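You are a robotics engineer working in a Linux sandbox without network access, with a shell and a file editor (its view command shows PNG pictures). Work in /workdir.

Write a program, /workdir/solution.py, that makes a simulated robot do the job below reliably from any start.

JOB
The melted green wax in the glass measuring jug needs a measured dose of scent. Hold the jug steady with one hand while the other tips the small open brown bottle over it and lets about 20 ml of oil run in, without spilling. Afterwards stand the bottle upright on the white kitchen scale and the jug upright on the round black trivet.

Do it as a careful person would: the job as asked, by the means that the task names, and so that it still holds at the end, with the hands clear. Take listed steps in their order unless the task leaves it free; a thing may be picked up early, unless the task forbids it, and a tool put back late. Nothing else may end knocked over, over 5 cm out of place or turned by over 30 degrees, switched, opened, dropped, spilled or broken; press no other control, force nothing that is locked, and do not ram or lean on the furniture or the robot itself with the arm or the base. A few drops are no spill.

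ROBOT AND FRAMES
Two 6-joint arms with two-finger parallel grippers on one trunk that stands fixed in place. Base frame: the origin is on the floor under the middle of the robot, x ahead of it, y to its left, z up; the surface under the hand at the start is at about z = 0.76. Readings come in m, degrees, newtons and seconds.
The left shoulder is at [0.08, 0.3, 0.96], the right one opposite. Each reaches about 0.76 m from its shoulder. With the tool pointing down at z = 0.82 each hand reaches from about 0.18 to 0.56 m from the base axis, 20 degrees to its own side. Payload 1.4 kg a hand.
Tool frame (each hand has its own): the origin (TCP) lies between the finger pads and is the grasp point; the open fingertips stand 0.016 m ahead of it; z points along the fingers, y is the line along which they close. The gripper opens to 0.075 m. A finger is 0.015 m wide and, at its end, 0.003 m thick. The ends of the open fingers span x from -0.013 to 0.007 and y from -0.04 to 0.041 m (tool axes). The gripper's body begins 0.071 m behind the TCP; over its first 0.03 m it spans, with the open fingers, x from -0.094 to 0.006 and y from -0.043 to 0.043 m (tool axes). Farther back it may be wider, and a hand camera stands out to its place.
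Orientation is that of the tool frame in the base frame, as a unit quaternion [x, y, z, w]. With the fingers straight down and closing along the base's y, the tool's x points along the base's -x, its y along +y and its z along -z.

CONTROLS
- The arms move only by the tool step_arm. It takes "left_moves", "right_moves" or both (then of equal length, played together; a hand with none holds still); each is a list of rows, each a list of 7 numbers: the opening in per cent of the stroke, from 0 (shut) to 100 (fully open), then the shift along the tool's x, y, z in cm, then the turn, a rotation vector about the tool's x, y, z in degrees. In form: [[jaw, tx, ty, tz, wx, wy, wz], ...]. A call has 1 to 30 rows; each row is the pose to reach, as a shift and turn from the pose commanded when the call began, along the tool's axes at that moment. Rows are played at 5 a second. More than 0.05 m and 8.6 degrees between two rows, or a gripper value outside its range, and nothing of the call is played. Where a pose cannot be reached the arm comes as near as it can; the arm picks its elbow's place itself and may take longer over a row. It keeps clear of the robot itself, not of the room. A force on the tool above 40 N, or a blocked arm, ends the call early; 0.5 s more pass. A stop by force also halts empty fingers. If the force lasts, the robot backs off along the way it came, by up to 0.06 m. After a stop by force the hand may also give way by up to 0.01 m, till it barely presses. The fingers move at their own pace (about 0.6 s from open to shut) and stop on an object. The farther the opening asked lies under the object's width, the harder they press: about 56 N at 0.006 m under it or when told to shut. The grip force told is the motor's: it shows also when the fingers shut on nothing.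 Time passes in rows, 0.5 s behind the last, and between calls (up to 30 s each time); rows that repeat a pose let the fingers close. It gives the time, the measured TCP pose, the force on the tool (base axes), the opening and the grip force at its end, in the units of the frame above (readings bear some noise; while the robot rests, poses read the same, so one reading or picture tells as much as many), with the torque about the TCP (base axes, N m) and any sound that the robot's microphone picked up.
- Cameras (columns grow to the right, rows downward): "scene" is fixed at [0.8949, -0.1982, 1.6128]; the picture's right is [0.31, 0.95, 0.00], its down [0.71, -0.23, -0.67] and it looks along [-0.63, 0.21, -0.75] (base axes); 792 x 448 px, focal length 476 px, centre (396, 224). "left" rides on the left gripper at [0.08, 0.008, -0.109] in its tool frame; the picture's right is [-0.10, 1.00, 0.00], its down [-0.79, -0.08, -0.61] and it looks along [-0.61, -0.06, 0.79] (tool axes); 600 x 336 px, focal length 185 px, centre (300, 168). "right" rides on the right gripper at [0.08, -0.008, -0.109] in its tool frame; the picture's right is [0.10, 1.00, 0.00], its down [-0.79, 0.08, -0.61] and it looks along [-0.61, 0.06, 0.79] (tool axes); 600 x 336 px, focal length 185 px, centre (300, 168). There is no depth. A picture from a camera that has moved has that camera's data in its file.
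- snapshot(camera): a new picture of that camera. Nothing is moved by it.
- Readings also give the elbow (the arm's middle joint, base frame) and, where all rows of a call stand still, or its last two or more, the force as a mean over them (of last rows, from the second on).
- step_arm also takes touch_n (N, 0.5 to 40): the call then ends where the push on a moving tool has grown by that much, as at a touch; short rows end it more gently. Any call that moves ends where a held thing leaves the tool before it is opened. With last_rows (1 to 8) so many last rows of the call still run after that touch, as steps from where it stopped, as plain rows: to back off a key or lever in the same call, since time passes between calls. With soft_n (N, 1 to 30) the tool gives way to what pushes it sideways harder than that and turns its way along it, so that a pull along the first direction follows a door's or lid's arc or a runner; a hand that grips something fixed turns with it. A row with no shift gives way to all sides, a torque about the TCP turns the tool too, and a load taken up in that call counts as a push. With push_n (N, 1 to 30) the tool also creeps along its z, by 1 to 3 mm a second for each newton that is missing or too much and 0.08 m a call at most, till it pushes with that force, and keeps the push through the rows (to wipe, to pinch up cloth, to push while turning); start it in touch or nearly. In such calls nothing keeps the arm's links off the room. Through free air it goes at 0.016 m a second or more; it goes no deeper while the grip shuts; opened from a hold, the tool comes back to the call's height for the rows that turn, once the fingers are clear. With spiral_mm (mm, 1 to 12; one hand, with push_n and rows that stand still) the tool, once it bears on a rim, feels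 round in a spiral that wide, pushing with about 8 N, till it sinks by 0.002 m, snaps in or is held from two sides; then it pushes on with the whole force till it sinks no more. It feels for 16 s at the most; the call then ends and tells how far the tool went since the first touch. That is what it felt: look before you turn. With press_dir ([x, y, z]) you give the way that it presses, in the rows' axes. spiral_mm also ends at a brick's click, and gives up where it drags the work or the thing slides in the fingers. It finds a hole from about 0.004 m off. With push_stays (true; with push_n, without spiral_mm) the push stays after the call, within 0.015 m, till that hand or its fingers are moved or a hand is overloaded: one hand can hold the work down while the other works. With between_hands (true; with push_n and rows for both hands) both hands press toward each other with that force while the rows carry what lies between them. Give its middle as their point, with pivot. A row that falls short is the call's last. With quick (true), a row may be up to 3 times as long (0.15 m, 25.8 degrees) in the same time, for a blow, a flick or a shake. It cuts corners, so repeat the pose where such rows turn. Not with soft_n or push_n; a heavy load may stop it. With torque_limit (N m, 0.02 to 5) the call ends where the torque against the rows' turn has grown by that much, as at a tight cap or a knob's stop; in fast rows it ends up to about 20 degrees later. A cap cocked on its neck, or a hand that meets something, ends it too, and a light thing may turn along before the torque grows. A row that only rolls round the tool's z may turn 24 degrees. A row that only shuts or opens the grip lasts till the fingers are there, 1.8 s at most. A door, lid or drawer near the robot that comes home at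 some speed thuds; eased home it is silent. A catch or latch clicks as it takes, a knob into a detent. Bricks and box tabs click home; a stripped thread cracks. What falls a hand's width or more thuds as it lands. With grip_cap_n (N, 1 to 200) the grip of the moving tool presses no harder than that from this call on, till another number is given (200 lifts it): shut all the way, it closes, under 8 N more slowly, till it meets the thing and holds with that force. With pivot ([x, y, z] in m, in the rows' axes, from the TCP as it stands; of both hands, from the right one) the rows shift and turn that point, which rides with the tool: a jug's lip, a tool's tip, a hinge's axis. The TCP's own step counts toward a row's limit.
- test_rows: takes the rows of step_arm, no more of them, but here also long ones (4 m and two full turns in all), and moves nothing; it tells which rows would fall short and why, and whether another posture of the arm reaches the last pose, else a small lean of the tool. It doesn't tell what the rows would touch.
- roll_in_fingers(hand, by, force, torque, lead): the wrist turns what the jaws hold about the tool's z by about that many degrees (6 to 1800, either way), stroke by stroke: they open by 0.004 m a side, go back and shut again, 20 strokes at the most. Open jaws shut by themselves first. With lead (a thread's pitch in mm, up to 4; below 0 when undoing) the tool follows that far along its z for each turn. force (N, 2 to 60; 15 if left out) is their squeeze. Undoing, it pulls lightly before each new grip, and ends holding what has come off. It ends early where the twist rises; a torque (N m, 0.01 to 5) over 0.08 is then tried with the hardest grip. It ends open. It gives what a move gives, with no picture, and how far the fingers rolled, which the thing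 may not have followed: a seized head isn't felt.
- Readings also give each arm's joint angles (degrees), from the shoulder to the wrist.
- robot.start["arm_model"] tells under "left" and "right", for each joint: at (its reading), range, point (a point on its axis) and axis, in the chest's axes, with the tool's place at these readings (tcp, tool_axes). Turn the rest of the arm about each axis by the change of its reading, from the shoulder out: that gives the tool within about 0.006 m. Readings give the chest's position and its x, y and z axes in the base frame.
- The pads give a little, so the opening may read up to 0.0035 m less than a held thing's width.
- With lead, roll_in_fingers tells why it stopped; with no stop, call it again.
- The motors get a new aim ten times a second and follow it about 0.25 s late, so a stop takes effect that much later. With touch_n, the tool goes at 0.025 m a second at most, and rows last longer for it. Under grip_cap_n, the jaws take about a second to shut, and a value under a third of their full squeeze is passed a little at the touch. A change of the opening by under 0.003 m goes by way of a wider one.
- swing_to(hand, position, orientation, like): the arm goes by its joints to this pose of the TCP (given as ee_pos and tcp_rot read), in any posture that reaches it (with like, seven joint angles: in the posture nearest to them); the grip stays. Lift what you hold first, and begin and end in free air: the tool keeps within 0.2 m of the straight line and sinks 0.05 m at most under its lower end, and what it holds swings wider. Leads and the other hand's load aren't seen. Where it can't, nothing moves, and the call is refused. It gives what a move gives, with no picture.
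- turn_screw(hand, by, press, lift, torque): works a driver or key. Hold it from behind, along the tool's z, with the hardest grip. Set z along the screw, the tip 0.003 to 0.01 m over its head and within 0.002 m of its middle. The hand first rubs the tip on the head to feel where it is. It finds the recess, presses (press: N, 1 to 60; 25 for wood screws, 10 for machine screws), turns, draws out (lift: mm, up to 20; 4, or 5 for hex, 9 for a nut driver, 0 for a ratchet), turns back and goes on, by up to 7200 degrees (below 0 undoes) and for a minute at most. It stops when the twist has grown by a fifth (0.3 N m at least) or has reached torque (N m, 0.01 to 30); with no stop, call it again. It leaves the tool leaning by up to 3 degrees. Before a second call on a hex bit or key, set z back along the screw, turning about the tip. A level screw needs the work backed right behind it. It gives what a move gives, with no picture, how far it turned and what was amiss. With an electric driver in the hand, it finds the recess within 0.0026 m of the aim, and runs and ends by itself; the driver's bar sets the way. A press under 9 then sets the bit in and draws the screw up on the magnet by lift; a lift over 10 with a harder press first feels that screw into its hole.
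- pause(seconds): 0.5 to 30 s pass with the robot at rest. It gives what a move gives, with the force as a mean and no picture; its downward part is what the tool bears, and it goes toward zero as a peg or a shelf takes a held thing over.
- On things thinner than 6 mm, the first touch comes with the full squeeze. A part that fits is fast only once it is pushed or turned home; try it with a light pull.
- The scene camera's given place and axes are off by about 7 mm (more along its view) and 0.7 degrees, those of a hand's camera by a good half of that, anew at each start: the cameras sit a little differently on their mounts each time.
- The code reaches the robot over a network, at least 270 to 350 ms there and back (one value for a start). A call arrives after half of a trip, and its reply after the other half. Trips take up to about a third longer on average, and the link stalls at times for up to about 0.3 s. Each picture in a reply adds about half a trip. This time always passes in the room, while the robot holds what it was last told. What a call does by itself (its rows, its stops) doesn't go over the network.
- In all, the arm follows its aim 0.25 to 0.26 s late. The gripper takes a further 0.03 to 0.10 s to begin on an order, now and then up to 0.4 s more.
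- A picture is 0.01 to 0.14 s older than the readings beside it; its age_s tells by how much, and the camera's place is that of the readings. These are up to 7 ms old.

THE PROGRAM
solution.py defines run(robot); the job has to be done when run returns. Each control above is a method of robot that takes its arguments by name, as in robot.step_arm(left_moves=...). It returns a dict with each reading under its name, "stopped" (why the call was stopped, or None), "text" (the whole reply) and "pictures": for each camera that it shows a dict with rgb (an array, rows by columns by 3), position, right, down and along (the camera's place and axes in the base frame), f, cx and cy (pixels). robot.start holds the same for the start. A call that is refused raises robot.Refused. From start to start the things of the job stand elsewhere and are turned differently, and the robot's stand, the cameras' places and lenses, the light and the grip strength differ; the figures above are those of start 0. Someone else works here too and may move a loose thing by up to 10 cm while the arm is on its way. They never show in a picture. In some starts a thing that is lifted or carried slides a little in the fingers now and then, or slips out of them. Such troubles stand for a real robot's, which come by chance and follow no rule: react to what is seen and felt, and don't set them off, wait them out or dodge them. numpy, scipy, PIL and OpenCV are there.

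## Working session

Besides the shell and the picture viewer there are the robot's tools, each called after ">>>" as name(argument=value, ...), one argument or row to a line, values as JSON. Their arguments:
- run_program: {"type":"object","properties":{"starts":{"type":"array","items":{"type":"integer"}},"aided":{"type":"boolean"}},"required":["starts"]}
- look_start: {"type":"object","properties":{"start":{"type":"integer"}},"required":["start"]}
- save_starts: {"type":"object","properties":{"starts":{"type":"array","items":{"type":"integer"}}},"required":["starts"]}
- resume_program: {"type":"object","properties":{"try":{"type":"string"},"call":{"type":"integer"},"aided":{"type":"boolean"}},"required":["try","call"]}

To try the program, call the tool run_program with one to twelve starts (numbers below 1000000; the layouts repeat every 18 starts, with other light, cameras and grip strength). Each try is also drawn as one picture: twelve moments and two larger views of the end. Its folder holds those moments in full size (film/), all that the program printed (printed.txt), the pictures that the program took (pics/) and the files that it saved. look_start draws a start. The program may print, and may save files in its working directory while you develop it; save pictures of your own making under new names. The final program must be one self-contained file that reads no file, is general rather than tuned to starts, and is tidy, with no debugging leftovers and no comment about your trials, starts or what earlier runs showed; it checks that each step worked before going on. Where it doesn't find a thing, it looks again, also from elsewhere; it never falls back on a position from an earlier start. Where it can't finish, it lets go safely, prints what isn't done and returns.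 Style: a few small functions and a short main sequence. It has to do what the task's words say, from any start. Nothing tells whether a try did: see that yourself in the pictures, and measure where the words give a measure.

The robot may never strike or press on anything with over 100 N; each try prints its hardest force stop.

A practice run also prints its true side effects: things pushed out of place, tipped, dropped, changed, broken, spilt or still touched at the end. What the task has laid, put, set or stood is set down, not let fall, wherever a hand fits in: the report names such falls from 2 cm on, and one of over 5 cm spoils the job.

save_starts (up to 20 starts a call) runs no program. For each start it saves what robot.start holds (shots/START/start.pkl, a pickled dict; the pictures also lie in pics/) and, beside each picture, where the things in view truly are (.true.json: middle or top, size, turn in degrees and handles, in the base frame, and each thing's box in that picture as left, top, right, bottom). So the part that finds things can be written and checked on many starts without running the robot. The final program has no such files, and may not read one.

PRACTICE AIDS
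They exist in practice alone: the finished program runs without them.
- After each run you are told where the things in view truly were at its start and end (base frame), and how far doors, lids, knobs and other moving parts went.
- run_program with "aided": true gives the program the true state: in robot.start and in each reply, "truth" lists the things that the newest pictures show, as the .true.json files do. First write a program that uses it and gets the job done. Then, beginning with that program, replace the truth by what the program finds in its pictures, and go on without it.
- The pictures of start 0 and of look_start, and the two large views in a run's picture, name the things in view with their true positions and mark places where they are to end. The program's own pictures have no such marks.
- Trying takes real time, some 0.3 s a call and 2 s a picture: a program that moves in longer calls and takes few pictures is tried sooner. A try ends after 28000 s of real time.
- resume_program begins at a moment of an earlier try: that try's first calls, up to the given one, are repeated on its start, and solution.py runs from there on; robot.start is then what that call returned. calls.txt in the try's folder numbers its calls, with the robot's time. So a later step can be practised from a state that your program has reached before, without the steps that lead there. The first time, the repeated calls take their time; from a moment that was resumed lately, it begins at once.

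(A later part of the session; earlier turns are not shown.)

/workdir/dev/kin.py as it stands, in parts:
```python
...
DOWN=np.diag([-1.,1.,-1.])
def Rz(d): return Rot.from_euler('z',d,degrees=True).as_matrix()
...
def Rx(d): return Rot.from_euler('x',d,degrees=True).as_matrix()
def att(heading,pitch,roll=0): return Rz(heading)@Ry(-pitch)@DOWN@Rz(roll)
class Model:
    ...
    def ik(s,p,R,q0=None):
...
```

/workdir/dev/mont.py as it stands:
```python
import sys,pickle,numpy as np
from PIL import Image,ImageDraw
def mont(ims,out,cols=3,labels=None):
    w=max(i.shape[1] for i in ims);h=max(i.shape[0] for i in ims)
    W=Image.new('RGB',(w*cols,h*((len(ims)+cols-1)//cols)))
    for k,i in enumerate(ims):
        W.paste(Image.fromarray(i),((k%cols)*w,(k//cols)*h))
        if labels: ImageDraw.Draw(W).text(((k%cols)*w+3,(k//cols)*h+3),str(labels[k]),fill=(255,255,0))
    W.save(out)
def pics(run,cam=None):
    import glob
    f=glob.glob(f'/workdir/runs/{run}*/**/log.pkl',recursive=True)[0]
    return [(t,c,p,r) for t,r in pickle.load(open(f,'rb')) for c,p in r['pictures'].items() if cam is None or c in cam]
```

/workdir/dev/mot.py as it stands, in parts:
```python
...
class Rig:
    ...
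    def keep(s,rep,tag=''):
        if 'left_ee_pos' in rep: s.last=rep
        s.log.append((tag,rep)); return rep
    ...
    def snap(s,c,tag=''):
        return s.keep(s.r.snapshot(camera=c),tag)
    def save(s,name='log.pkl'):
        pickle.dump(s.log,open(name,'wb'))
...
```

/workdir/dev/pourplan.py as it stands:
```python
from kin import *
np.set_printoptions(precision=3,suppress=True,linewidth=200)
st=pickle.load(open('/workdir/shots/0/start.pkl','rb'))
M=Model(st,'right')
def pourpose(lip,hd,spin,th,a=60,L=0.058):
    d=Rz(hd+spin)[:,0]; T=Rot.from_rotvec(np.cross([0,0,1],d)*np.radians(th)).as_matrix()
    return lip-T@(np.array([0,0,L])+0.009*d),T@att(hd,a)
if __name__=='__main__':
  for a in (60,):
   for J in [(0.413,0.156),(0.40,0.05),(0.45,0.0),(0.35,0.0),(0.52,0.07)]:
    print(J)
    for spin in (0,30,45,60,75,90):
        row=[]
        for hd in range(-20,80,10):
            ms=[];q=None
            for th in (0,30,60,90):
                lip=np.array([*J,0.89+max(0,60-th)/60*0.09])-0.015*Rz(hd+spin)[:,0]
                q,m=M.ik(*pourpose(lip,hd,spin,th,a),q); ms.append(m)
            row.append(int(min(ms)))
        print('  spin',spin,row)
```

View /tmp/b.png

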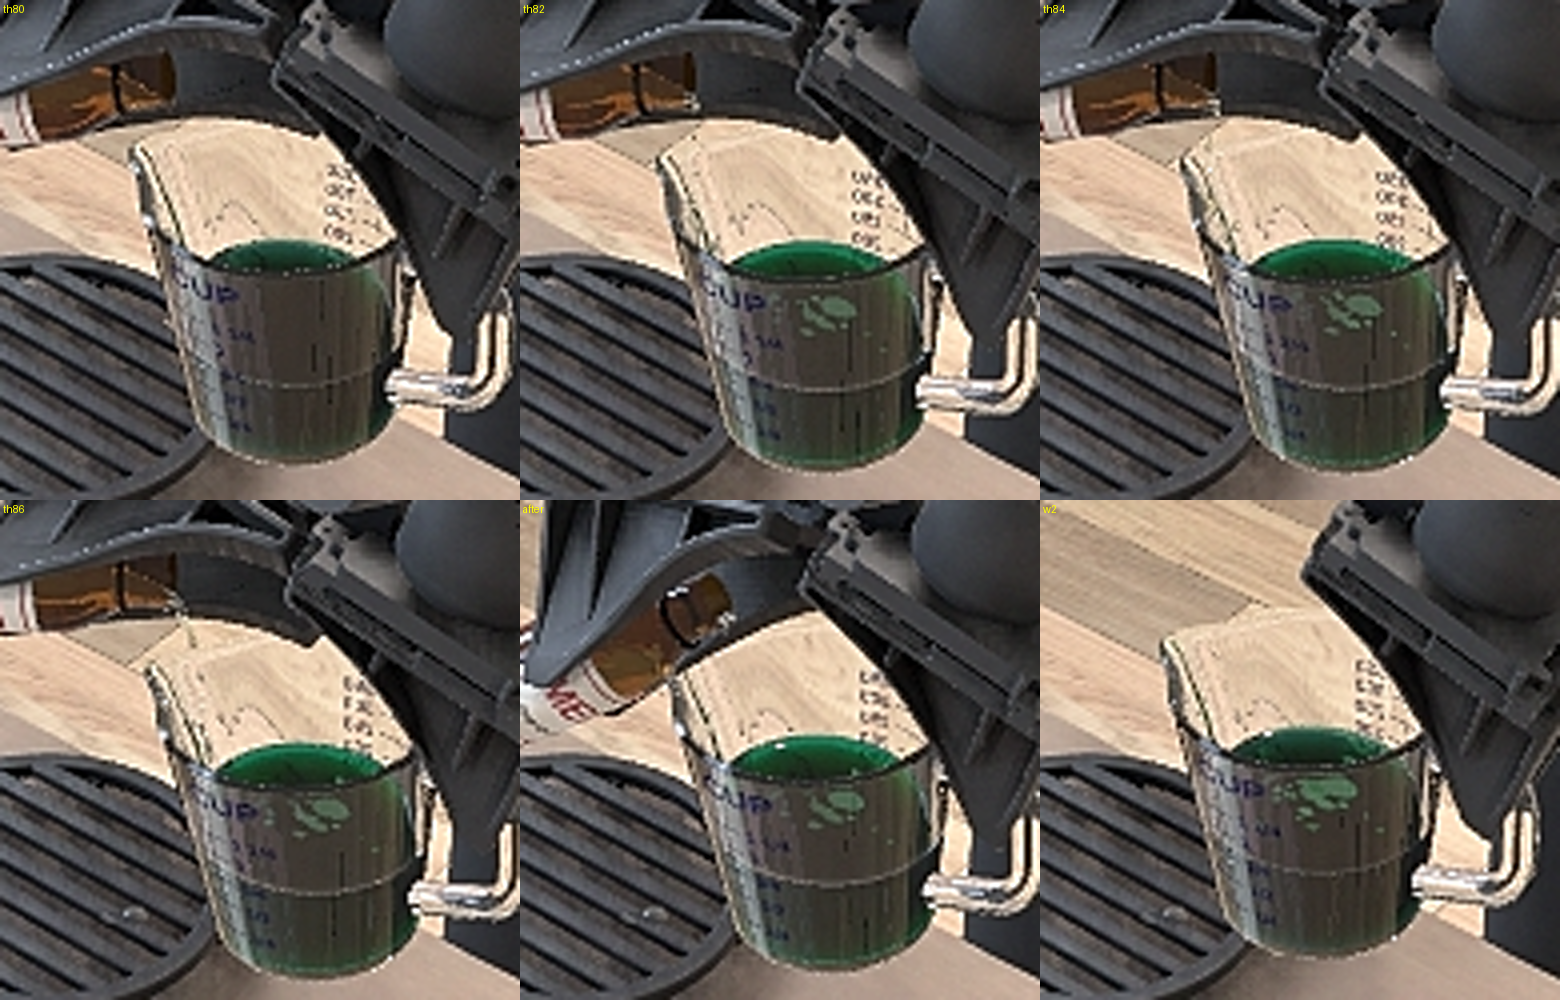

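```bash
cd /workdir/dev; cat > arr.py <<'EOF'
from kin import *
from scipy.spatial import cKDTree
from pourplan import pourpose
np.set_printoptions(precision=3,suppress=True,linewidth=200)
st=pickle.load(open('/workdir/shots/0/start.pkl','rb'))
ML,MR=Model(st,'left'),Model(st,'right')
def box(x,y,z,s=0.008):
    return np.array(np.meshgrid(*[np.linspace(a,b,max(2,int((b-a)/s)+2)) for a,b in (x,y,z)])).reshape(3,-1).T
def cyl(c,r,z,n=20): return np.array([[c[0]+r*np.cos(t),c[1]+r*np.sin(t),h] for t in np.linspace(0,6.28,n) for h in np.arange(z[0],z[1]+1e-6,0.008)])
def hand(w,side):
    P=[box((-0.094,0.006),(-0.045,0.045),(-0.101,-0.071)),cyl((-0.043,0),0.033,(-0.17,-0.1)),box((-0.125,-0.01),(-0.033,0.033),(-0.23,-0.14),0.012),
       box((0.068,0.094),(side*0.008-0.012,side*0.008+0.012),(-0.128,-0.1)),box((-0.02,0.08),(0,0.001),(-0.13,-0.12))]
    for t in np.linspace(0,1,11):
        for s in(1,-1):
            b=box((-0.013-0.077*t**1.5,0.006),(w/2,w/2+0.003+0.022*t),(0.016-0.085*t,0.0161-0.085*t)); b[:,1]*=s; P.append(b)
    return np.vstack(P)
def pinch(J,phi,a,beta=8,r=0.047,z=0.084):
    n=Rz(phi)[:,0]; R=Rz(phi-90)@Rx(-beta)@att(0,a)
    return J+r*n+[0,0,z],R
HL,HR=hand(0.004,1),hand(0.042,-1)
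def bottle(a,L):
    B=np.vstack([cyl((0,0),0.021,(-0.113+L,-0.035+L)),cyl((0,0),0.012,(-0.035+L,L))]); return B@att(0,a)
JUG=np.vstack([cyl((0,0),0.055,(0.075,0.1),40),cyl((0,0),0.088,(0.04,0.085),60)])
if __name__=='__main__':
    trv=[(0.325,-0.012),(0.335,-0.059),(0.463,-0.02),(0.519,0.068),(0.383,0.05),(0.454,-0.027)]
    for aL in (10,15,20):
        print('aL',aL,[(phi,[int(ML.ik(*pinch(np.array([*t,0.80]),phi,aL))[1]) for t in trv]) for phi in (80,100,120,140)])
        print('  pick',[(phi,[int(ML.ik(*pinch(np.array([*t,0.78]),phi,aL))[1]) for t in [(0.379,0.232),(0.526,0.315),(0.532,0.2)]]) for phi in (50,70,90,130,170,190)])
    aL=15
    for aR in (60,):
      for phi in (90,110,130):
        p,R=pinch(np.zeros(3),phi,aL); T=cKDTree(HL@R.T+p); TJ=cKDTree(JUG)
        for spin in (30,45,60,75):
            row=[]
            for dd in range(110,200,15):
                d=Rz(dd)[:,0]; lip=np.array([0,0,0.099+0.03])-0.012*d
                cl=[];cj=[]
                for th in (70,92):
                    p2,R2=pourpose(lip,dd-spin,spin,th,aR); Q=np.vstack([HR,bottle(aR,0.058)])@R2.T+p2
                    cl.append(T.query(Q)[0].min()); cj.append(TJ.query(Q)[0].min())
                m=min(MR.ik(*pourpose(lip+[*t,0.80],dd-spin,spin,th,aR))[1] for t in trv for th in (70,92))
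                row.append(f'{dd}:{min(cl)*1000:3.0f}/{min(cj)*1000:2.0f}/{m:3.0f}')
            print(phi,spin,'  '.join(row))
EOF
python3 arr.py
```

```text
aL 10 [(80, [42, 38, 22, 15, 39, 23]), (100, [43, 39, 29, 25, 43, 29]), (120, [42, 38, 31, 30, 43, 31]), (140, [18, 15, 29, 31, 33, 29])]
  pick [(50, [35, -99, -99]), (70, [41, 12, 15]), (90, [46, 24, 27]), (130, [49, 39, 39]), (170, [28, 41, 27]), (190, [2, 20, 3])]
aL 15 [(80, [48, 44, 32, 28, 46, 33]), (100, [47, 43, 35, 34, 48, 36]), (120, [40, 36, 34, 36, 46, 34]), (140, [15, 12, 29, 32, 30, 28])]
  pick [(50, [41, 6, 11]), (70, [48, 23, 27]), (90, [53, 34, 37]), (130, [45, 46, 44]), (170, [25, 42, 25]), (190, [-1, 17, 1])]
aL 20 [(80, [54, 50, 41, 38, 53, 42]), (100, [51, 47, 42, 42, 53, 42]), (120, [38, 34, 38, 41, 48, 37]), (140, [12, 9, 27, 34, 28, 26])]
  pick [(50, [46, 17, 24]), (70, [54, 32, 37]), (90, [50, 43, 46]), (130, [41, 53, 50]), (170, [21, 40, 23]), (190, [-4, 15, -1])]
90 30 110:  0/ 2/-99  125:  1/ 2/ 30  140:  1/ 2/ 17  155:  1/ 1/  2  170:  1/ 2/-11  185:  1/ 2/-99
90 45 110:  0/ 2/ 35  125:  1/ 2/ 33  140:  1/ 2/ 18  155:  1/ 2/  6  170:  1/ 2/ -5  185:  1/ 3/-17
90 60 110:  1/ 2/ 25  125:  1/ 3/ 30  140:  1/ 3/ 20  155:  1/ 2/ 11  170:  2/ 2/  3  185:  3/ 2/ -6
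90 75 110:  1/ 2/ 16  125:  1/ 2/ 21  140:  2/ 2/ 16  155:  5/ 1/ 14  170: 11/ 2/ 14  185:  3/ 2/  9
110 30 110:  0/ 2/-99  125:  1/ 2/ 30  140:  1/ 2/ 17  155:  1/ 1/  2  170:  1/ 2/-11  185:  1/ 2/-99
110 45 110:  1/ 2/ 35  125:  0/ 2/ 33  140:  1/ 2/ 18  155:  1/ 2/  6  170:  1/ 2/ -5  185:  2/ 3/-17
110 60 110:  1/ 2/ 25  125:  0/ 3/ 30  140:  0/ 3/ 20  155:  1/ 2/ 11  170:  1/ 2/  3  185:  3/ 2/ -6
110 75 110:  1/ 2/ 16  125:  0/ 2/ 21  140:  1/ 2/ 16  155:  1/ 1/ 14  170:  4/ 2/ 14  185:  9/ 2/  9
130 30 110:  0/ 2/-99  125:  0/ 2/ 30  140:  1/ 2/ 17  155:  0/ 1/  2  170:  1/ 2/-11  185:  1/ 2/-99
130 45 110:  0/ 2/ 35  125:  0/ 2/ 33  140:  0/ 2/ 18  155:  1/ 2/  6  170:  1/ 2/ -5  185:  1/ 3/-17
130 60 110:  1/ 2/ 25  125:  1/ 3/ 30  140:  1/ 3/ 20  155:  1/ 2/ 11  170:  1/ 2/  3  185:  1/ 2/ -6
130 75 110:  0/ 2/ 16  125:  1/ 2/ 21  140:  1/ 2/ 16  155:  1/ 1/ 14  170:  2/ 2/ 14  185:  3/ 2/  9
```

```bash
cd /workdir/dev; python3 -c "
from mont import *
import cv2
L=pickle.load(open('/workdir/runs/004_start1/log.pkl','rb'))
ks=set()
for t,r in L:
    new=set(r)-ks; ks|=set(r)
    if new and t!='start': print(t,{k:r[k] for k in new if k not in('truth',)})
print([r['text'] for t,r in L if t=='th84'][0][-400:])
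P=[x for x in pics('004',['left']) if x[0] in('held','lifted','carried','th68','th80','after')]
mont([cv2.resize(cv2.convertScaleAbs(p['rgb'][100:200,250:360],alpha=1.5),None,fx=4,fy=4,interpolation=cv2.INTER_CUBIC) for t,c,p,r in P],'/tmp/b.png',3,[t for t,c,p,r in P])
for t,c,p,r in P:
    print(t,[(x['name'],x['centre'],x.get('tilt'),x.get('yaw')) for x in r['truth'] if x['name'] in('glass measuring jug',)])
"; grep -i -c sound ../runs/004_start1/calls.txt; head -5 ../runs/004_start1/calls.txt | cut -c1-200
```

```text
up {"left joints allow a turn about the tool's z of": [120.0, -120.0]}
up {"right joints allow a turn about the tool's z of": [120.0, -120.0]}
close {'left_mean force': [0.43, -0.3, -1.43], 'right_mean force': [-2.15, -1.06, 2.22]}
w10 {'taken': ''}
308]
right_force: [-0.8, -8.5, 1.2]
right_wrist_torque: [0.42, 0.12, 0.1]
right_grip_width: 0.04
right_grasp_force: 36.1
right_joint angles: [53.8, 28.1, 0.0, 106.5, 2.8, 139.1, -60.2]
right_elbow: [0.1442, -0.1829, 1.1911]
right joints allow a turn about the tool's z of: [180.0, -50.0]
chest position: [0.0002, -0.0001, 0.9599]
chest axes: [[1.0, 0.0, -0.0001], [0.0, 1.0, 0.0], [0.0001, 0.0, 1.0]]
held [('glass measuring jug', [0.413, 0.156, 0.81], 1, -86.0)]
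lifted [('glass measuring jug', [0.396, 0.165, 0.812], 4, -86.0)]
carried [('glass measuring jug', [0.411, 0.067, 0.851], 2, -86.0)]
th68 [('glass measuring jug', [0.412, 0.073, 0.848], 4, -85.0)]
th80 [('glass measuring jug', [0.41, 0.082, 0.846], 5, -84.0)]
after [('glass measuring jug', [0.406, 0.086, 0.841], 7, -85.0)]
0
1 1.1 s step_arm
2 2.5 s step_arm
3 5.0 s step_arm
4 6.7 s step_arm
5 8.0 s step_arm
```

View /tmp/b.png

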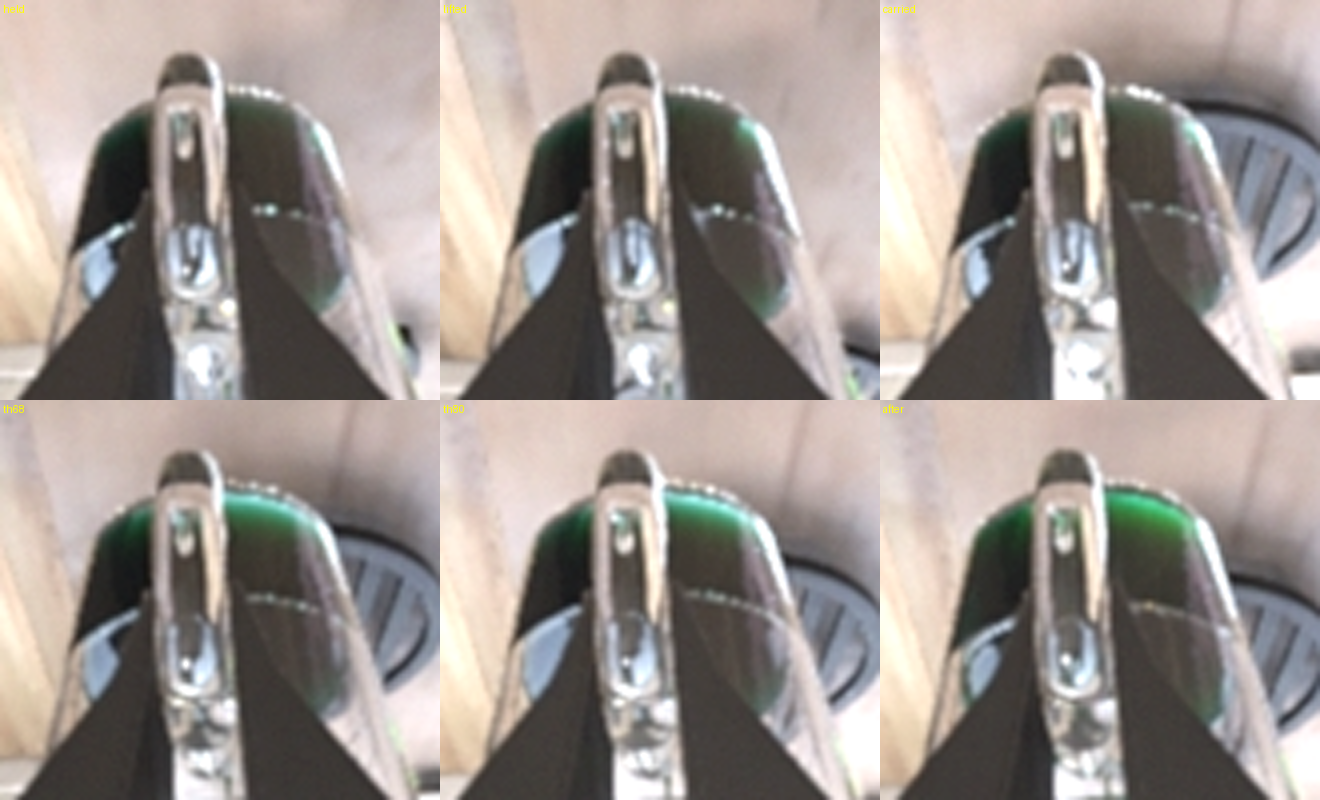

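```bash
cd /workdir/dev
cat > arr2.py <<'EOF'
from arr import *
HL=hand(0.012,1)
def ht(J,az,a,r=0.078,z=0.074):
    return J+r*Rz(az)[:,0]+[0,0,z],att(az,-a)
JUG=cyl((0,0),0.056,(0.06,0.1),60)
trv=[(0.325,-0.012),(0.335,-0.059),(0.463,-0.02),(0.519,0.068),(0.383,0.05),(0.454,-0.027)]
jugs=[(0.379,0.232),(0.413,0.14),(0.451,0.332),(0.526,0.315),(0.532,0.2)]
if __name__=='__main__':
  for a in (30,40):
    print('a',a)
    for az in (50,65,80,95,110,125):
        print('  ',az,[int(ML.ik(*ht(np.array([*t,0.76]),az,a))[1]) for t in jugs],[int(ML.ik(*ht(np.array([*t,0.80]),az,a))[1]) for t in trv])
  TJ=cKDTree(JUG)
  p,R=ht(np.zeros(3),75,40); T=cKDTree(HL@R.T+p)
  for aR,L in ((60,0.058),(50,0.066)):
    print(aR,L)
    for spin in (-75,-60,-45,-30,30,45,60,75):
        row=[]
        for dd in (range(110,200,15) if spin>0 else range(-40,50,15)):
            d=Rz(dd)[:,0]; lip=np.array([0,0,0.099+0.04])-0.012*d
            cl=[];cj=[]
            for th in (70,92):
                p2,R2=pourpose(lip,dd-spin,spin,th,aR,L); Q=np.vstack([HR,bottle(aR,L)])@R2.T+p2
                cl.append(T.query(Q)[0].min()); cj.append(TJ.query(Q)[0].min())
            m=min(MR.ik(*pourpose(lip+[*t,0.80],dd-spin,spin,th,aR,L))[1] for t in trv for th in (70,92))
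            row.append(f'{dd:4d}:{min(cl)*1000:3.0f}/{min(cj)*1000:2.0f}/{m:3.0f}')
        print(f'{spin:4d}','  '.join(row))
EOF
python3 arr2.py
```

```text
a 30
   50 [5, 2, -99, -99, -99] [21, 19, -99, -99, 7, -99]
   65 [16, 19, -99, -99, -99] [33, 26, 5, -99, 24, 9]
   80 [28, 35, 2, -99, -3] [15, 7, 21, 13, 29, 19]
   95 [41, 29, 20, 8, 27] [-5, -12, 2, 17, 11, 0]
   110 [34, 11, 36, 31, 18] [-28, -35, -17, -1, -9, -19]
   125 [16, -10, 28, 18, 0] [-52, -58, -38, -22, -33, -40]
a 40
   50 [-7, -12, -99, -99, -99] [16, 15, -99, -99, 0, -99]
   65 [7, 12, -99, -99, -99] [37, 29, 2, -99, 21, 7]
   80 [22, 31, -12, -99, -99] [17, 9, 23, 12, 33, 22]
   95 [37, 34, 12, 0, 25] [-4, -13, 2, 19, 13, 1]
   110 [40, 14, 32, 29, 21] [-28, -35, -18, -2, -9, -20]
   125 [21, -9, 32, 21, 0] [-53, -58, -39, -23, -33, -41]
60 0.058
 -75  -40: 54/ 3/ 22   -25: 64/ 3/ 16   -10: 71/ 3/ 10     5: 67/ 3/-99    20: 60/ 3/-99    35: 49/ 3/-99
 -60  -40: 52/ 0/ 32   -25: 60/ 3/ 25   -10: 60/ 1/-99     5: 55/ 2/-99    20: 48/ 1/-99    35: 38/ 2/-99
 -45  -40: 49/ 1/ 36   -25: 52/ 1/-99   -10: 49/ 1/-99     5: 43/ 2/-99    20: 38/ 2/-99    35: 31/ 2/-99
 -30  -40: 40/ 2/-99   -25: 45/ 2/-99   -10: 41/ 3/-99     5: 34/ 2/-99    20: 30/ 3/-99    35: 24/ 2/-99
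  30  110: 11/ 2/-99   125: 23/ 2/ 27   140: 31/ 2/ 17   155: 36/ 2/  2   170: 42/ 3/-11   185: 45/ 2/-99
  45  110: 21/ 1/ 35   125: 31/ 1/ 33   140: 40/ 1/ 18   155: 45/ 2/  6   170: 50/ 1/ -5   185: 53/ 2/-17
  60  110: 30/ 3/ 25   125: 38/ 1/ 31   140: 48/ 3/ 20   155: 56/ 1/ 11   170: 61/ 2/  3   185: 58/ 1/ -6
  75  110: 38/ 3/ 16   125: 48/ 3/ 21   140: 60/ 3/ 16   155: 69/ 3/ 14   170: 70/ 3/ 14   185: 60/ 3/  9
50 0.066
 -75  -40: 52/ 1/ 21   -25: 57/ 2/  9   -10: 53/ 2/-99     5: 48/ 2/-99    20: 44/ 2/-99    35: 37/ 2/-99
 -60  -40: 50/ 3/ 26   -25: 49/ 3/ 19   -10: 45/ 2/-99     5: 39/ 4/-99    20: 38/ 2/-99    35: 34/ 4/-99
 -45  -40: 47/ 4/ 32   -25: 47/ 5/-99   -10: 40/ 4/-99     5: 35/ 5/-99    20: 32/ 4/-99    35: 30/ 4/-99
 -30  -40: 38/ 7/-99   -25: 43/ 8/-99   -10: 41/ 7/-99     5: 34/ 8/-99    20: 26/ 7/-99    35: 21/ 8/-99
  30  110: 16/ 8/-99   125: 22/ 7/-99   140: 27/ 7/ 18   155: 34/ 7/  2   170: 42/ 7/-11   185: 42/ 7/-23
  45  110: 23/ 5/-99   125: 30/ 4/ 32   140: 33/ 5/ 19   155: 37/ 4/  6   170: 41/ 5/ -4   185: 48/ 4/-14
  60  110: 26/ 3/ 19   125: 34/ 3/ 26   140: 38/ 3/ 20   155: 41/ 3/ 12   170: 46/ 3/  5   185: 51/ 3/ -2
  75  110: 32/ 2/  9   125: 38/ 1/ 22   140: 45/ 2/ 21   155: 50/ 1/ 18   170: 55/ 2/ 15   185: 57/ 1/ 12
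```

```bash
cd /workdir/dev; ls ../runs/004_start1/film; python3 -c "
from mont import *
import cv2
def g(im): return (255*(im/255.)**0.55).astype(np.uint8)
P={t:p['rgb'] for t,c,p,r in pics('004',['scene'])}
def cr(im,x,y,w,k): return cv2.resize(g(im[y:y+w,x:x+w]),None,fx=k,fy=k,interpolation=cv2.INTER_CUBIC)
S=lambda s:np.array(Image.open(f'/workdir/shots/{s}/pics/000_scene.png').convert('RGB'))
mont([cr(P['th84'],340,180,166,3),cr(P['w2'],160,170,166,3),cr(S(1),180,80,166,3),cr(S(15),205,10,166,3),cr(S(16),90,140,166,3),cr(S(3),510,220,166,3)],'/tmp/b.png',3)
"
```

```text
00_0s.png
01_11s.png
02_23s.png
03_36s.png
04_41s.png
05_50s.png
06_57s.png
07_62s.png
08_67s.png
09_72s.png
10_84s.png
11_91s.png
```

View /tmp/b.png

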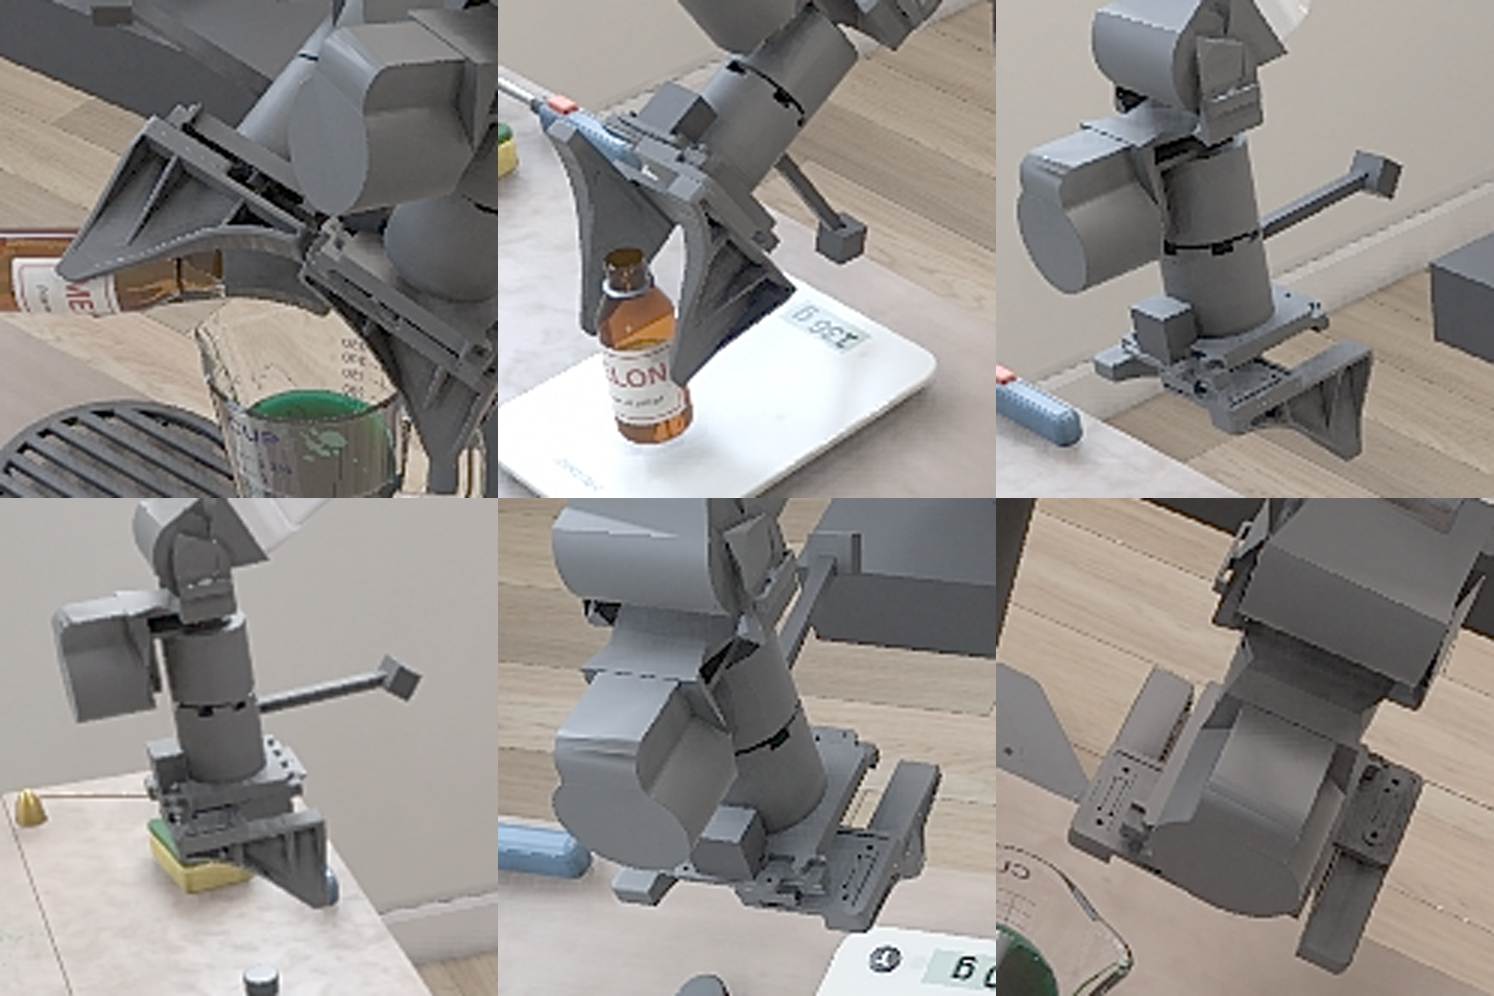

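```bash
cd /workdir/dev; cat > arr3.py <<'EOF'
from arr2 import *
def need(Q,c=0.012):
    r=np.hypot(Q[:,0],Q[:,1]); m=r<0.056+c
    return (c-Q[m,2].min())*1000 if m.any() else 0
for aR,L in ((60,0.058),(55,0.066),(50,0.066),(45,0.07)):
    print(aR,L)
    for spin in (20,30,45,60,90):
        d=Rz(130)[:,0]; row=[]
        for th in (50,60,70,78,85,92):
            p2,R2=pourpose(-0.008*d,130-spin,spin,th,aR,L)
            row.append(f'{th}:{need(HR@R2.T+p2):3.0f}/{need(bottle(aR,L)@R2.T+p2):3.0f}')
        print('  ',spin,'  '.join(row))
EOF
python3 arr3.py
```

```text
60 0.058
   20 50: 65/ 73  60: 56/ 59  70: 48/ 46  78: 41/ 36  85: 35/ 29  92: 28/ 23
   30 50: 67/ 73  60: 58/ 59  70: 50/ 45  78: 44/ 35  85: 37/ 29  92: 31/ 22
   45 50: 70/ 73  60: 61/ 59  70: 52/ 45  78: 45/ 35  85: 39/ 29  92: 33/ 22
   60 50: 71/ 73  60: 63/ 59  70: 52/ 45  78: 45/ 36  85: 39/ 29  92: 37/ 23
   90 50: 69/ 73  60: 61/ 59  70: 57/ 45  78: 53/ 36  85: 51/ 29  92: 51/ 22
55 0.066
   20 50: 70/ 73  60: 60/ 59  70: 52/ 46  78: 38/ 36  85: 31/ 29  92: 22/ 23
   30 50: 72/ 73  60: 62/ 59  70: 54/ 45  78: 46/ 35  85: 34/ 29  92: 27/ 22
   45 50: 75/ 73  60: 65/ 59  70: 55/ 45  78: 48/ 35  85: 37/ 29  92: 34/ 22
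   60 50: 76/ 73  60: 65/ 59  70: 55/ 45  78: 47/ 36  85: 38/ 29  92: 42/ 23
   90 50: 75/ 73  60: 65/ 59  70: 58/ 45  78: 55/ 36  85: 51/ 29  92: 51/ 22
50 0.066
   20 50: 69/ 73  60: 61/ 59  70: 52/ 46  78: 39/ 36  85: 30/ 29  92: 26/ 23
   30 50: 72/ 73  60: 63/ 59  70: 54/ 45  78: 42/ 35  85: 35/ 29  92: 33/ 22
   45 50: 75/ 73  60: 65/ 59  70: 56/ 45  78: 44/ 35  85: 38/ 29  92: 41/ 22
   60 50: 76/ 73  60: 66/ 59  70: 56/ 45  78: 45/ 36  85: 41/ 29  92: 47/ 23
   90 50: 76/ 73  60: 65/ 59  70: 56/ 45  78: 54/ 36  85: 51/ 29  92: 51/ 22
45 0.07
   20 50: 73/ 73  60: 64/ 59  70: 48/ 46  78: 37/ 36  85: 30/ 29  92: 35/ 23
   30 50: 74/ 73  60: 66/ 59  70: 51/ 45  78: 40/ 35  85: 35/ 29  92: 41/ 22
   45 50: 77/ 73  60: 68/ 59  70: 54/ 45  78: 46/ 35  85: 42/ 29  92: 48/ 22
   60 50: 79/ 73  60: 68/ 59  70: 55/ 45  78: 47/ 36  85: 46/ 29  92: 52/ 23
   90 50: 79/ 73  60: 66/ 59  70: 55/ 45  78: 53/ 36  85: 51/ 29  92: 50/ 22
```

```bash
cd /workdir
cat > /workdir/solution.py <<'EOF'
import sys; sys.path.insert(0,'/workdir/dev')
from mot import *
from arr2 import ht
def run(robot):
    g=Rig(robot); g.keep(robot.start,'start')
    cmd={h:(np.array([0.4,s*0.3,0.89]),DOWN) for h,s in (('left',1),('right',-1))}
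    data=[]
    def go(h,p,R,snap=True,**kw):
        p0,R0=cmd[h]; d=R0.T@(np.array(p)-p0); rv=np.degrees(Rot.from_matrix(R0.T@R).as_rotvec())
        n=int(max(2,np.ceil(np.linalg.norm(d)/0.025),np.ceil(np.linalg.norm(rv)/6)))
        rep=g.keep(robot.step_arm(**{h+'_moves':[[100,*(100*d*k/n),*(rv*k/n)] for k in range(1,n+1)]}),'mv')
        cmd[h]=(np.array(p),R)
        rep2=g.keep(robot.pause(seconds=0.5),'pause')
        data.append((h,cmd[h],rep,rep2))
        if snap: g.snap(h,'v')
    rng=np.random.default_rng(1)
    try:
        go('left',[0.4,0.3,0.95],att(0,0),False); go('right',[0.4,-0.3,0.95],att(0,0),False)
        for k in range(10):
            p=np.array([0.42,0.2,0.96])+rng.uniform(-1,1,3)*[0.05,0.08,0.02]
            R=[att(rng.uniform(-40,20),rng.uniform(5,30)),att(rng.uniform(70,90),-30),att(rng.uniform(0,40),15)][k%3]
            go('left',p,R)
            for j in range(2):
                p=p+rng.uniform(-1,1,3)*0.012; go('left',p,R,False)
        go('left',[0.35,0.4,0.95],att(0,0),False)
        for k in range(10):
            p=np.array([0.44,-0.2,0.95])+rng.uniform(-1,1,3)*[0.05,0.1,0.02]
            R=att(rng.uniform(0,50),rng.uniform(10,55))
            go('right',p,R)
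            for j in range(2):
                p=p+rng.uniform(-1,1,3)*0.012; go('right',p,R,False)
    finally:
        g.save(); pickle.dump(data,open('data.pkl','wb'))
EOF
```

```text
(no output)
```

>>> run_program(
  starts=[0],
  aided=true,
)

```text
start 0: the program ran to its end; ended at 203 s after 146 calls; force stops 0; side effects: none; picture: runs/005_start0/film.png
truly, at the start (base frame, m): glass measuring jug middle [0.379, 0.232, 0.809], turned -166.0 degrees; fragrance oil bottle middle [0.463, 0.037, 0.816], turned 53.0 degrees; kitchen scale pan top [0.448, -0.25, 0.778], turned -90.0 degrees; trivet top [0.325, -0.012, 0.778], turned 97.0 degrees; kitchen scale tare button middle [0.344, -0.305, 0.779], slid to -0.0 (shut 0.0, open 0.002); kitchen scale middle [0.43, -0.25, 0.769], turned -90.0 degrees; lid middle [0.38, -0.4, 0.768], turned -90.0 degrees; spoon rest middle [0.625, -0.42, 0.774], turned -6.0 degrees; candle lighter middle [0.295, -0.62, 0.774], turned -90.0 degrees; craft stick middle [0.62, 0.485, 0.761], turned -92.0 degrees; craft stick middle [0.632, 0.474, 0.761], turned -91.0 degrees; trivet middle [0.325, -0.012, 0.769], turned 97.0 degrees; lighter button middle [0.295, -0.593, 0.79], slid to -0.0 (shut 0.0, open 0.004); craft stick middle [0.662, 0.469, 0.761], turned -88.0 degrees; craft stick middle [0.647, 0.491, 0.761], turned -90.0 degrees; sponge middle [0.375, -0.63, 0.776]
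truly, at the end (base frame, m): glass measuring jug middle [0.379, 0.232, 0.809], turned -166.0 degrees; fragrance oil bottle middle [0.463, 0.037, 0.816], turned 53.0 degrees; kitchen scale pan top [0.448, -0.25, 0.778], turned -90.0 degrees; trivet top [0.325, -0.012, 0.778], turned 97.0 degrees; kitchen scale middle [0.43, -0.25, 0.769], turned -90.0 degrees; kitchen scale tare button middle [0.344, -0.305, 0.779], slid to -0.0 (shut 0.0, open 0.002); lid middle [0.38, -0.4, 0.768], turned -90.0 degrees; trivet middle [0.325, -0.012, 0.769], turned 97.0 degrees; candle wick middle [0.618, -0.016, 0.828]; spoon middle [0.37, 0.67, 0.769], turned 5.0 degrees; spoon rest middle [0.625, -0.42, 0.774], turned -6.0 degrees; craft stick middle [0.62, 0.485, 0.761], turned -92.0 degrees; craft stick middle [0.632, 0.474, 0.761], turned -91.0 degrees; craft stick middle [0.647, 0.491, 0.761], turned -90.0 degrees; wicked paper cup middle [0.646, -0.008, 0.804], turned -50.0 degrees; wicked paper cup middle [0.717, -0.099, 0.804], turned -65.0 degrees
truly, parts that move: kitchen scale tare button slides from 0 (shut) to 2 (open) mm: -0 at the start, -0 to -0 on the way, -0 at the end; lighter button slides from 0 (shut) to 4 (open) mm: -0 at the start, -0 to -0 on the way, -0 at the end
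```

>>> save_starts(
  starts=[18,19,20,21,22,23,24,25,26,27,28,29,30,31,32,33,34,35],
)

```text
shots/18: start.pkl, pics/000_scene.true.json, pics/000_right.true.json, pics/000_left.true.json
shots/19: start.pkl, pics/000_scene.true.json, pics/000_right.true.json, pics/000_left.true.json
shots/20: start.pkl, pics/000_scene.true.json, pics/000_right.true.json, pics/000_left.true.json
shots/21: start.pkl, pics/000_scene.true.json, pics/000_right.true.json, pics/000_left.true.json
shots/22: start.pkl, pics/000_scene.true.json, pics/000_right.true.json, pics/000_left.true.json
shots/23: start.pkl, pics/000_scene.true.json, pics/000_right.true.json, pics/000_left.true.json
shots/24: start.pkl, pics/000_scene.true.json, pics/000_right.true.json, pics/000_left.true.json
shots/25: start.pkl, pics/000_scene.true.json, pics/000_right.true.json, pics/000_left.true.json
shots/26: start.pkl, pics/000_scene.true.json, pics/000_right.true.json, pics/000_left.true.json
shots/27: start.pkl, pics/000_scene.true.json, pics/000_right.true.json, pics/000_left.true.json
shots/28: start.pkl, pics/000_scene.true.json, pics/000_right.true.json, pics/000_left.true.json
shots/29: start.pkl, pics/000_scene.true.json, pics/000_right.true.json, pics/000_left.true.json
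shots/30: start.pkl, pics/000_scene.true.json, pics/000_right.true.json, pics/000_left.true.json
shots/31: start.pkl, pics/000_scene.true.json, pics/000_right.true.json, pics/000_left.true.json
shots/32: start.pkl, pics/000_scene.true.json, pics/000_right.true.json, pics/000_left.true.json
shots/33: start.pkl, pics/000_scene.true.json, pics/000_right.true.json, pics/000_left.true.json
shots/34: start.pkl, pics/000_scene.true.json, pics/000_right.true.json, pics/000_left.true.json
shots/35: start.pkl, pics/000_scene.true.json, pics/000_right.true.json, pics/000_left.true.json
```

```bash
cd /workdir/dev; cat > fr.py <<'EOF'
from kin import *
import json
np.set_printoptions(precision=2,suppress=True,linewidth=200)
st=pickle.load(open('/workdir/shots/0/start.pkl','rb'))
D=pickle.load(open('/workdir/runs/005_start0/data.pkl','rb'))
import matplotlib; matplotlib.use('Agg'); import matplotlib.pyplot as plt
fig,ax=plt.subplots(2,6,figsize=(18,6))
for i,h in enumerate(('left','right')):
    M=Model(st,h); prev=None
    for hh,(p,R),r1,r2 in D:
        if hh!=h: continue
        qm=np.array(r2[h+'_joint angles'])[[0,1,3,4,5,6]]; q1=np.array(r1[h+'_joint angles'])[[0,1,3,4,5,6]]
        qc,m=M.ik(p,R,qm)
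        if prev is not None and m>0:
            for j in range(6): ax[i,j].plot(np.clip(qc[j]-prev[j],-8,8),qm[j]-qc[j],'b.'); ax[i,j].plot(np.clip(qc[j]-prev[j],-8,8),q1[j]-qc[j],'r+'); ax[i,j].grid(True)
        prev=qm
plt.tight_layout();plt.savefig('/tmp/a.png',dpi=80)
for s in (0,18,1,19,12,30):
    st=pickle.load(open(f'/workdir/shots/{s}/start.pkl','rb')); P=st['pictures']
    T={t['name']:t for t in json.load(open(f'/workdir/shots/{s}/pics/000_scene.true.json'))['things']}
    print(s,P['scene']['position'],P['scene']['f'],P['left']['f'],P['right']['f'],T['glass measuring jug']['centre'],T['glass measuring jug']['yaw'],st['left_ee_pos'])
EOF
python3 fr.py; python3 -c "import torch" ; python3 -c "import sklearn"
```

```text
Traceback (most recent call last):
  File "/workdir/dev/fr.py", line 6, in <module>
    import matplotlib; matplotlib.use('Agg'); import matplotlib.pyplot as plt
    ^^^^^^^^^^^^^^^^^
ModuleNotFoundError: No module named 'matplotlib'
Traceback (most recent call last):
  File "<string>", line 1, in <module>
    import torch
ModuleNotFoundError: No module named 'torch'
Traceback (most recent call last):
  File "<string>", line 1, in <module>
    import sklearn
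ModuleNotFoundError: No module named 'sklearn'
```

```bash
cd /workdir/dev; cat > fr.py <<'EOF'
from kin import *
import json,cv2
np.set_printoptions(precision=2,suppress=True,linewidth=200)
st=pickle.load(open('/workdir/shots/0/start.pkl','rb'))
D=pickle.load(open('/workdir/runs/005_start0/data.pkl','rb'))
W=np.full((500,1500,3),255,np.uint8)
for i,h in enumerate(('left','right')):
    M=Model(st,h); prev=None
    for j in range(6):
        for k in range(-3,4): cv2.line(W,(j*250+10,i*250+125+k*40),(j*250+240,i*250+125+k*40),(200,200,200) if k else (0,0,0))
        cv2.line(W,(j*250+125,i*250),(j*250+125,i*250+250),(0,0,0))
    for hh,(p,R),r1,r2 in D:
        if hh!=h: continue
        qm=np.array(r2[h+'_joint angles'])[[0,1,3,4,5,6]]; q1=np.array(r1[h+'_joint angles'])[[0,1,3,4,5,6]]
        qc,m=M.ik(p,R,qm)
        if prev is not None and m>0:
            for j in range(6):
                x=int(j*250+125+14*np.clip(qc[j]-prev[j],-8,8))
                cv2.circle(W,(x,int(i*250+125-40*(qm[j]-qc[j]))),3,(255,0,0),-1);cv2.circle(W,(x,int(i*250+125-40*(q1[j]-qc[j]))),1,(0,0,255),-1)
        prev=qm
cv2.imwrite('/tmp/a.png',W)
for s in (0,18,1,19,12,30):
    st=pickle.load(open(f'/workdir/shots/{s}/start.pkl','rb')); P=st['pictures']
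    T={t['name']:t for t in json.load(open(f'/workdir/shots/{s}/pics/000_scene.true.json'))['things']}
    print(s,P['scene']['position'],P['scene']['f'],P['left']['f'],P['right']['f'],T['glass measuring jug']['centre'],T['glass measuring jug']['yaw'],st['left_ee_pos'])
EOF
python3 fr.py
```

```text
0 [ 0.89 -0.2   1.61] 476.0 185.3 185.3 [0.379, 0.232, 0.809] -166.0 [0.398, 0.3009, 0.8861]
18 [ 0.87 -0.07  1.66] 525.9 185.3 185.3 [0.379, 0.232, 0.809] -166.0 [0.3977, 0.2997, 0.8852]
1 [1.01 0.44 1.44] 615.4 185.3 185.3 [0.413, 0.156, 0.809] -84.0 [0.3982, 0.2973, 0.8858]
19 [0.93 0.36 1.59] 615.4 185.3 185.3 [0.413, 0.156, 0.809] -84.0 [0.398, 0.2996, 0.8853]
12 [ 0.98 -0.09  1.72] 582.6 185.3 185.3 [0.526, 0.315, 0.809] -148.0 [0.2965, 0.5711, 0.8879]
30 [0.81 0.67 1.66] 614.9 185.3 185.3 [0.526, 0.315, 0.809] -148.0 [0.2965, 0.5708, 0.8882]
```

View /tmp/a.png

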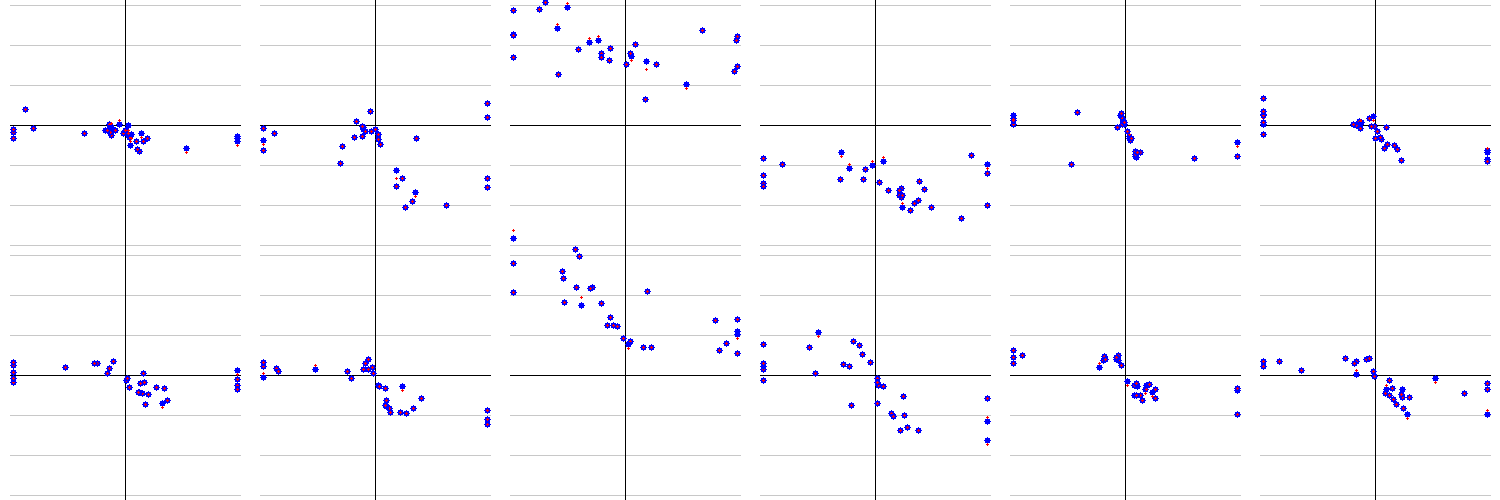

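```bash
cd /workdir/dev; cat > truecam.py <<'EOF'
from kin import *
from mont import *
def ring(r,z,n=48): t=np.linspace(0,2*np.pi,n,endpoint=False); return np.c_[r*np.cos(t),r*np.sin(t),np.full(n,z)]
def rrect(a,b,r,z): return np.vstack([ring(r,z,24)+[sx*(a-r),sy*(b-r),0] for sx in(1,-1) for sy in(1,-1)])
SH={'trivet':np.vstack([ring(.074,.009),ring(.075,.002)]),'lid':np.vstack([ring(.0135,.008),ring(.0135,-.008)]),
    'kitchen scale':np.vstack([rrect(.085,.11,.015,.008),rrect(.085,.11,.015,.002)]),'craft stick':rrect(.0565,.005,.005,0),
    'fragrance oil bottle':np.vstack([ring(.019,-.0565),ring(.021,-.053),ring(.021,.018),ring(.0135,.04),ring(.0105,.0565)])}
def cam(p): return np.array(p['position']),np.array([p['right'],p['down'],p['along']])
def proj(X,c,A,p): Y=(X-c)@A.T; return Y[:,:2]/np.maximum(Y[:,2:],1e-3)*p['f']+[p['cx'],p['cy']]
def truecam(p,things):
    c,A=cam(p); H,W=p['rgb'].shape[:2]; obs=[]
    for t in things:
        if t['name'] in SH and 'box' in t and t.get('tilt',0)<3:
            X=SH[t['name']]@Rz(t['yaw']).T+t['centre']; b=np.array(t['box'],float)
            if b[0]>1 and b[1]>1 and b[2]<W-2 and b[3]<H-2: obs.append((X,b))
    if len(obs)<3: return None
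    def res(x):
        A2=A@Rot.from_rotvec(x[3:]).as_matrix().T
        return np.r_[np.concatenate([np.r_[u.min(0),u.max(0)]-b for X,b in obs for u in [proj(X,c+x[:3],A2,p)]]),x[:3]*30]
    s=least_squares(res,np.zeros(6),loss='soft_l1',x_scale=[.01]*6)
    return s.x,np.median(np.abs(s.fun)),len(obs)
if __name__=='__main__':
    import json
    np.set_printoptions(precision=1,suppress=True,linewidth=200)
    P=pics('005')
    print([t for t in P[4][3]['truth']][:2])
    for s in range(0,36,3):
        st=pickle.load(open(f'/workdir/shots/{s}/start.pkl','rb')); o=[]
        for c in ('scene','left','right'):
            r=truecam(st['pictures'][c],json.load(open(f'/workdir/shots/{s}/pics/000_{c}.true.json'))['things'])
            o.append(f'{c} {r[0][:3]*1000} {np.degrees(r[0][3:])} {r[1]:.1f}' if r else '-')
        print(s,' | '.join(o))
EOF
python3 truecam.py
```

```text
[{'name': 'glass measuring jug', 'centre': [0.379, 0.232, 0.809], 'size': [0.145, 0.104, 0.099], 'yaw': -166.0, 'tilt': 0, 'foot_top_z': [0.76, 0.859]}, {'name': 'fragrance oil bottle', 'centre': [0.463, 0.037, 0.816], 'size': [0.042, 0.042, 0.113], 'yaw': 53.0, 'tilt': 0, 'foot_top_z': [0.76, 0.873]}]
0 scene [ 6.6  8.1 -2.7] [-0.6  0.   0.5] 0.4 | left [ 169.4 -250.   -19. ] [38.6 42.3  0.5] 3.5 | -
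3 scene [15.7  2.4  3. ] [0.6 0.4 0.4] 0.3 | - | right [-1.9 -3.5 -0.6] [-0.1 -1.1  1.4] 0.5
6 scene [ 1.9 -7.9 -4.3] [0.5 1.3 0.3] 0.2 | - | right [ 3.7 -1.1 -6.8] [ 0.6 -1.6  2.3] 0.3
9 scene [11.5  3.7  1.3] [-0.2  0.5  0.2] 0.4 | - | right [-22.    3.1  -6. ] [-0.4 -6.7 -0.7] 0.2
12 scene [14.5  6.8  4.8] [0.2 0.2 0.5] 0.3 | - | right [2.4 6.5 6.5] [-1.3  0.3  0.9] 0.1
15 scene [ 7.6  7.8 -6.7] [ 0.1  0.1 -0.7] 0.3 | - | right [6.7 5.5 9.3] [-2.   3.2 -0.3] 0.2
18 scene [ 1.7 12.6 12. ] [-0.6  0.4  0.3] 0.4 | - | -
21 scene [ 3.4 -1.1 -9.4] [-0.3  0.8  0.2] 0.3 | - | right [-3.6 -0.5  0.5] [-0.1 -1.   1.8] 0.4
24 scene [ 3.9 -2.9  3.2] [0.9 0.7 0.1] 0.4 | - | right [-0.7 -2.3 -5.6] [ 0.1 -1.9  2.2] 0.3
27 scene [ 1.1 10.2 -4.4] [ 0.2  0.4 -0.5] 0.4 | - | right [-19.6   0.2  -5.6] [ 0.2 -6.5  0. ] 0.4
30 scene [8.  0.8 3.2] [ 0.1  0.5 -0.1] 0.2 | left [ -64.3 -109.9   78.9] [4.7 6.6 8.3] 1.1 | right [4.5 5.3 5.3] [-1.   0.6  1.3] 0.2
33 scene [ 7.9 -3.4  7.4] [ 0.2  0.4 -0.5] 0.2 | - | right [ 3.3 10.9 11.3] [-1.8  3.2 -1.3] 0.2
```

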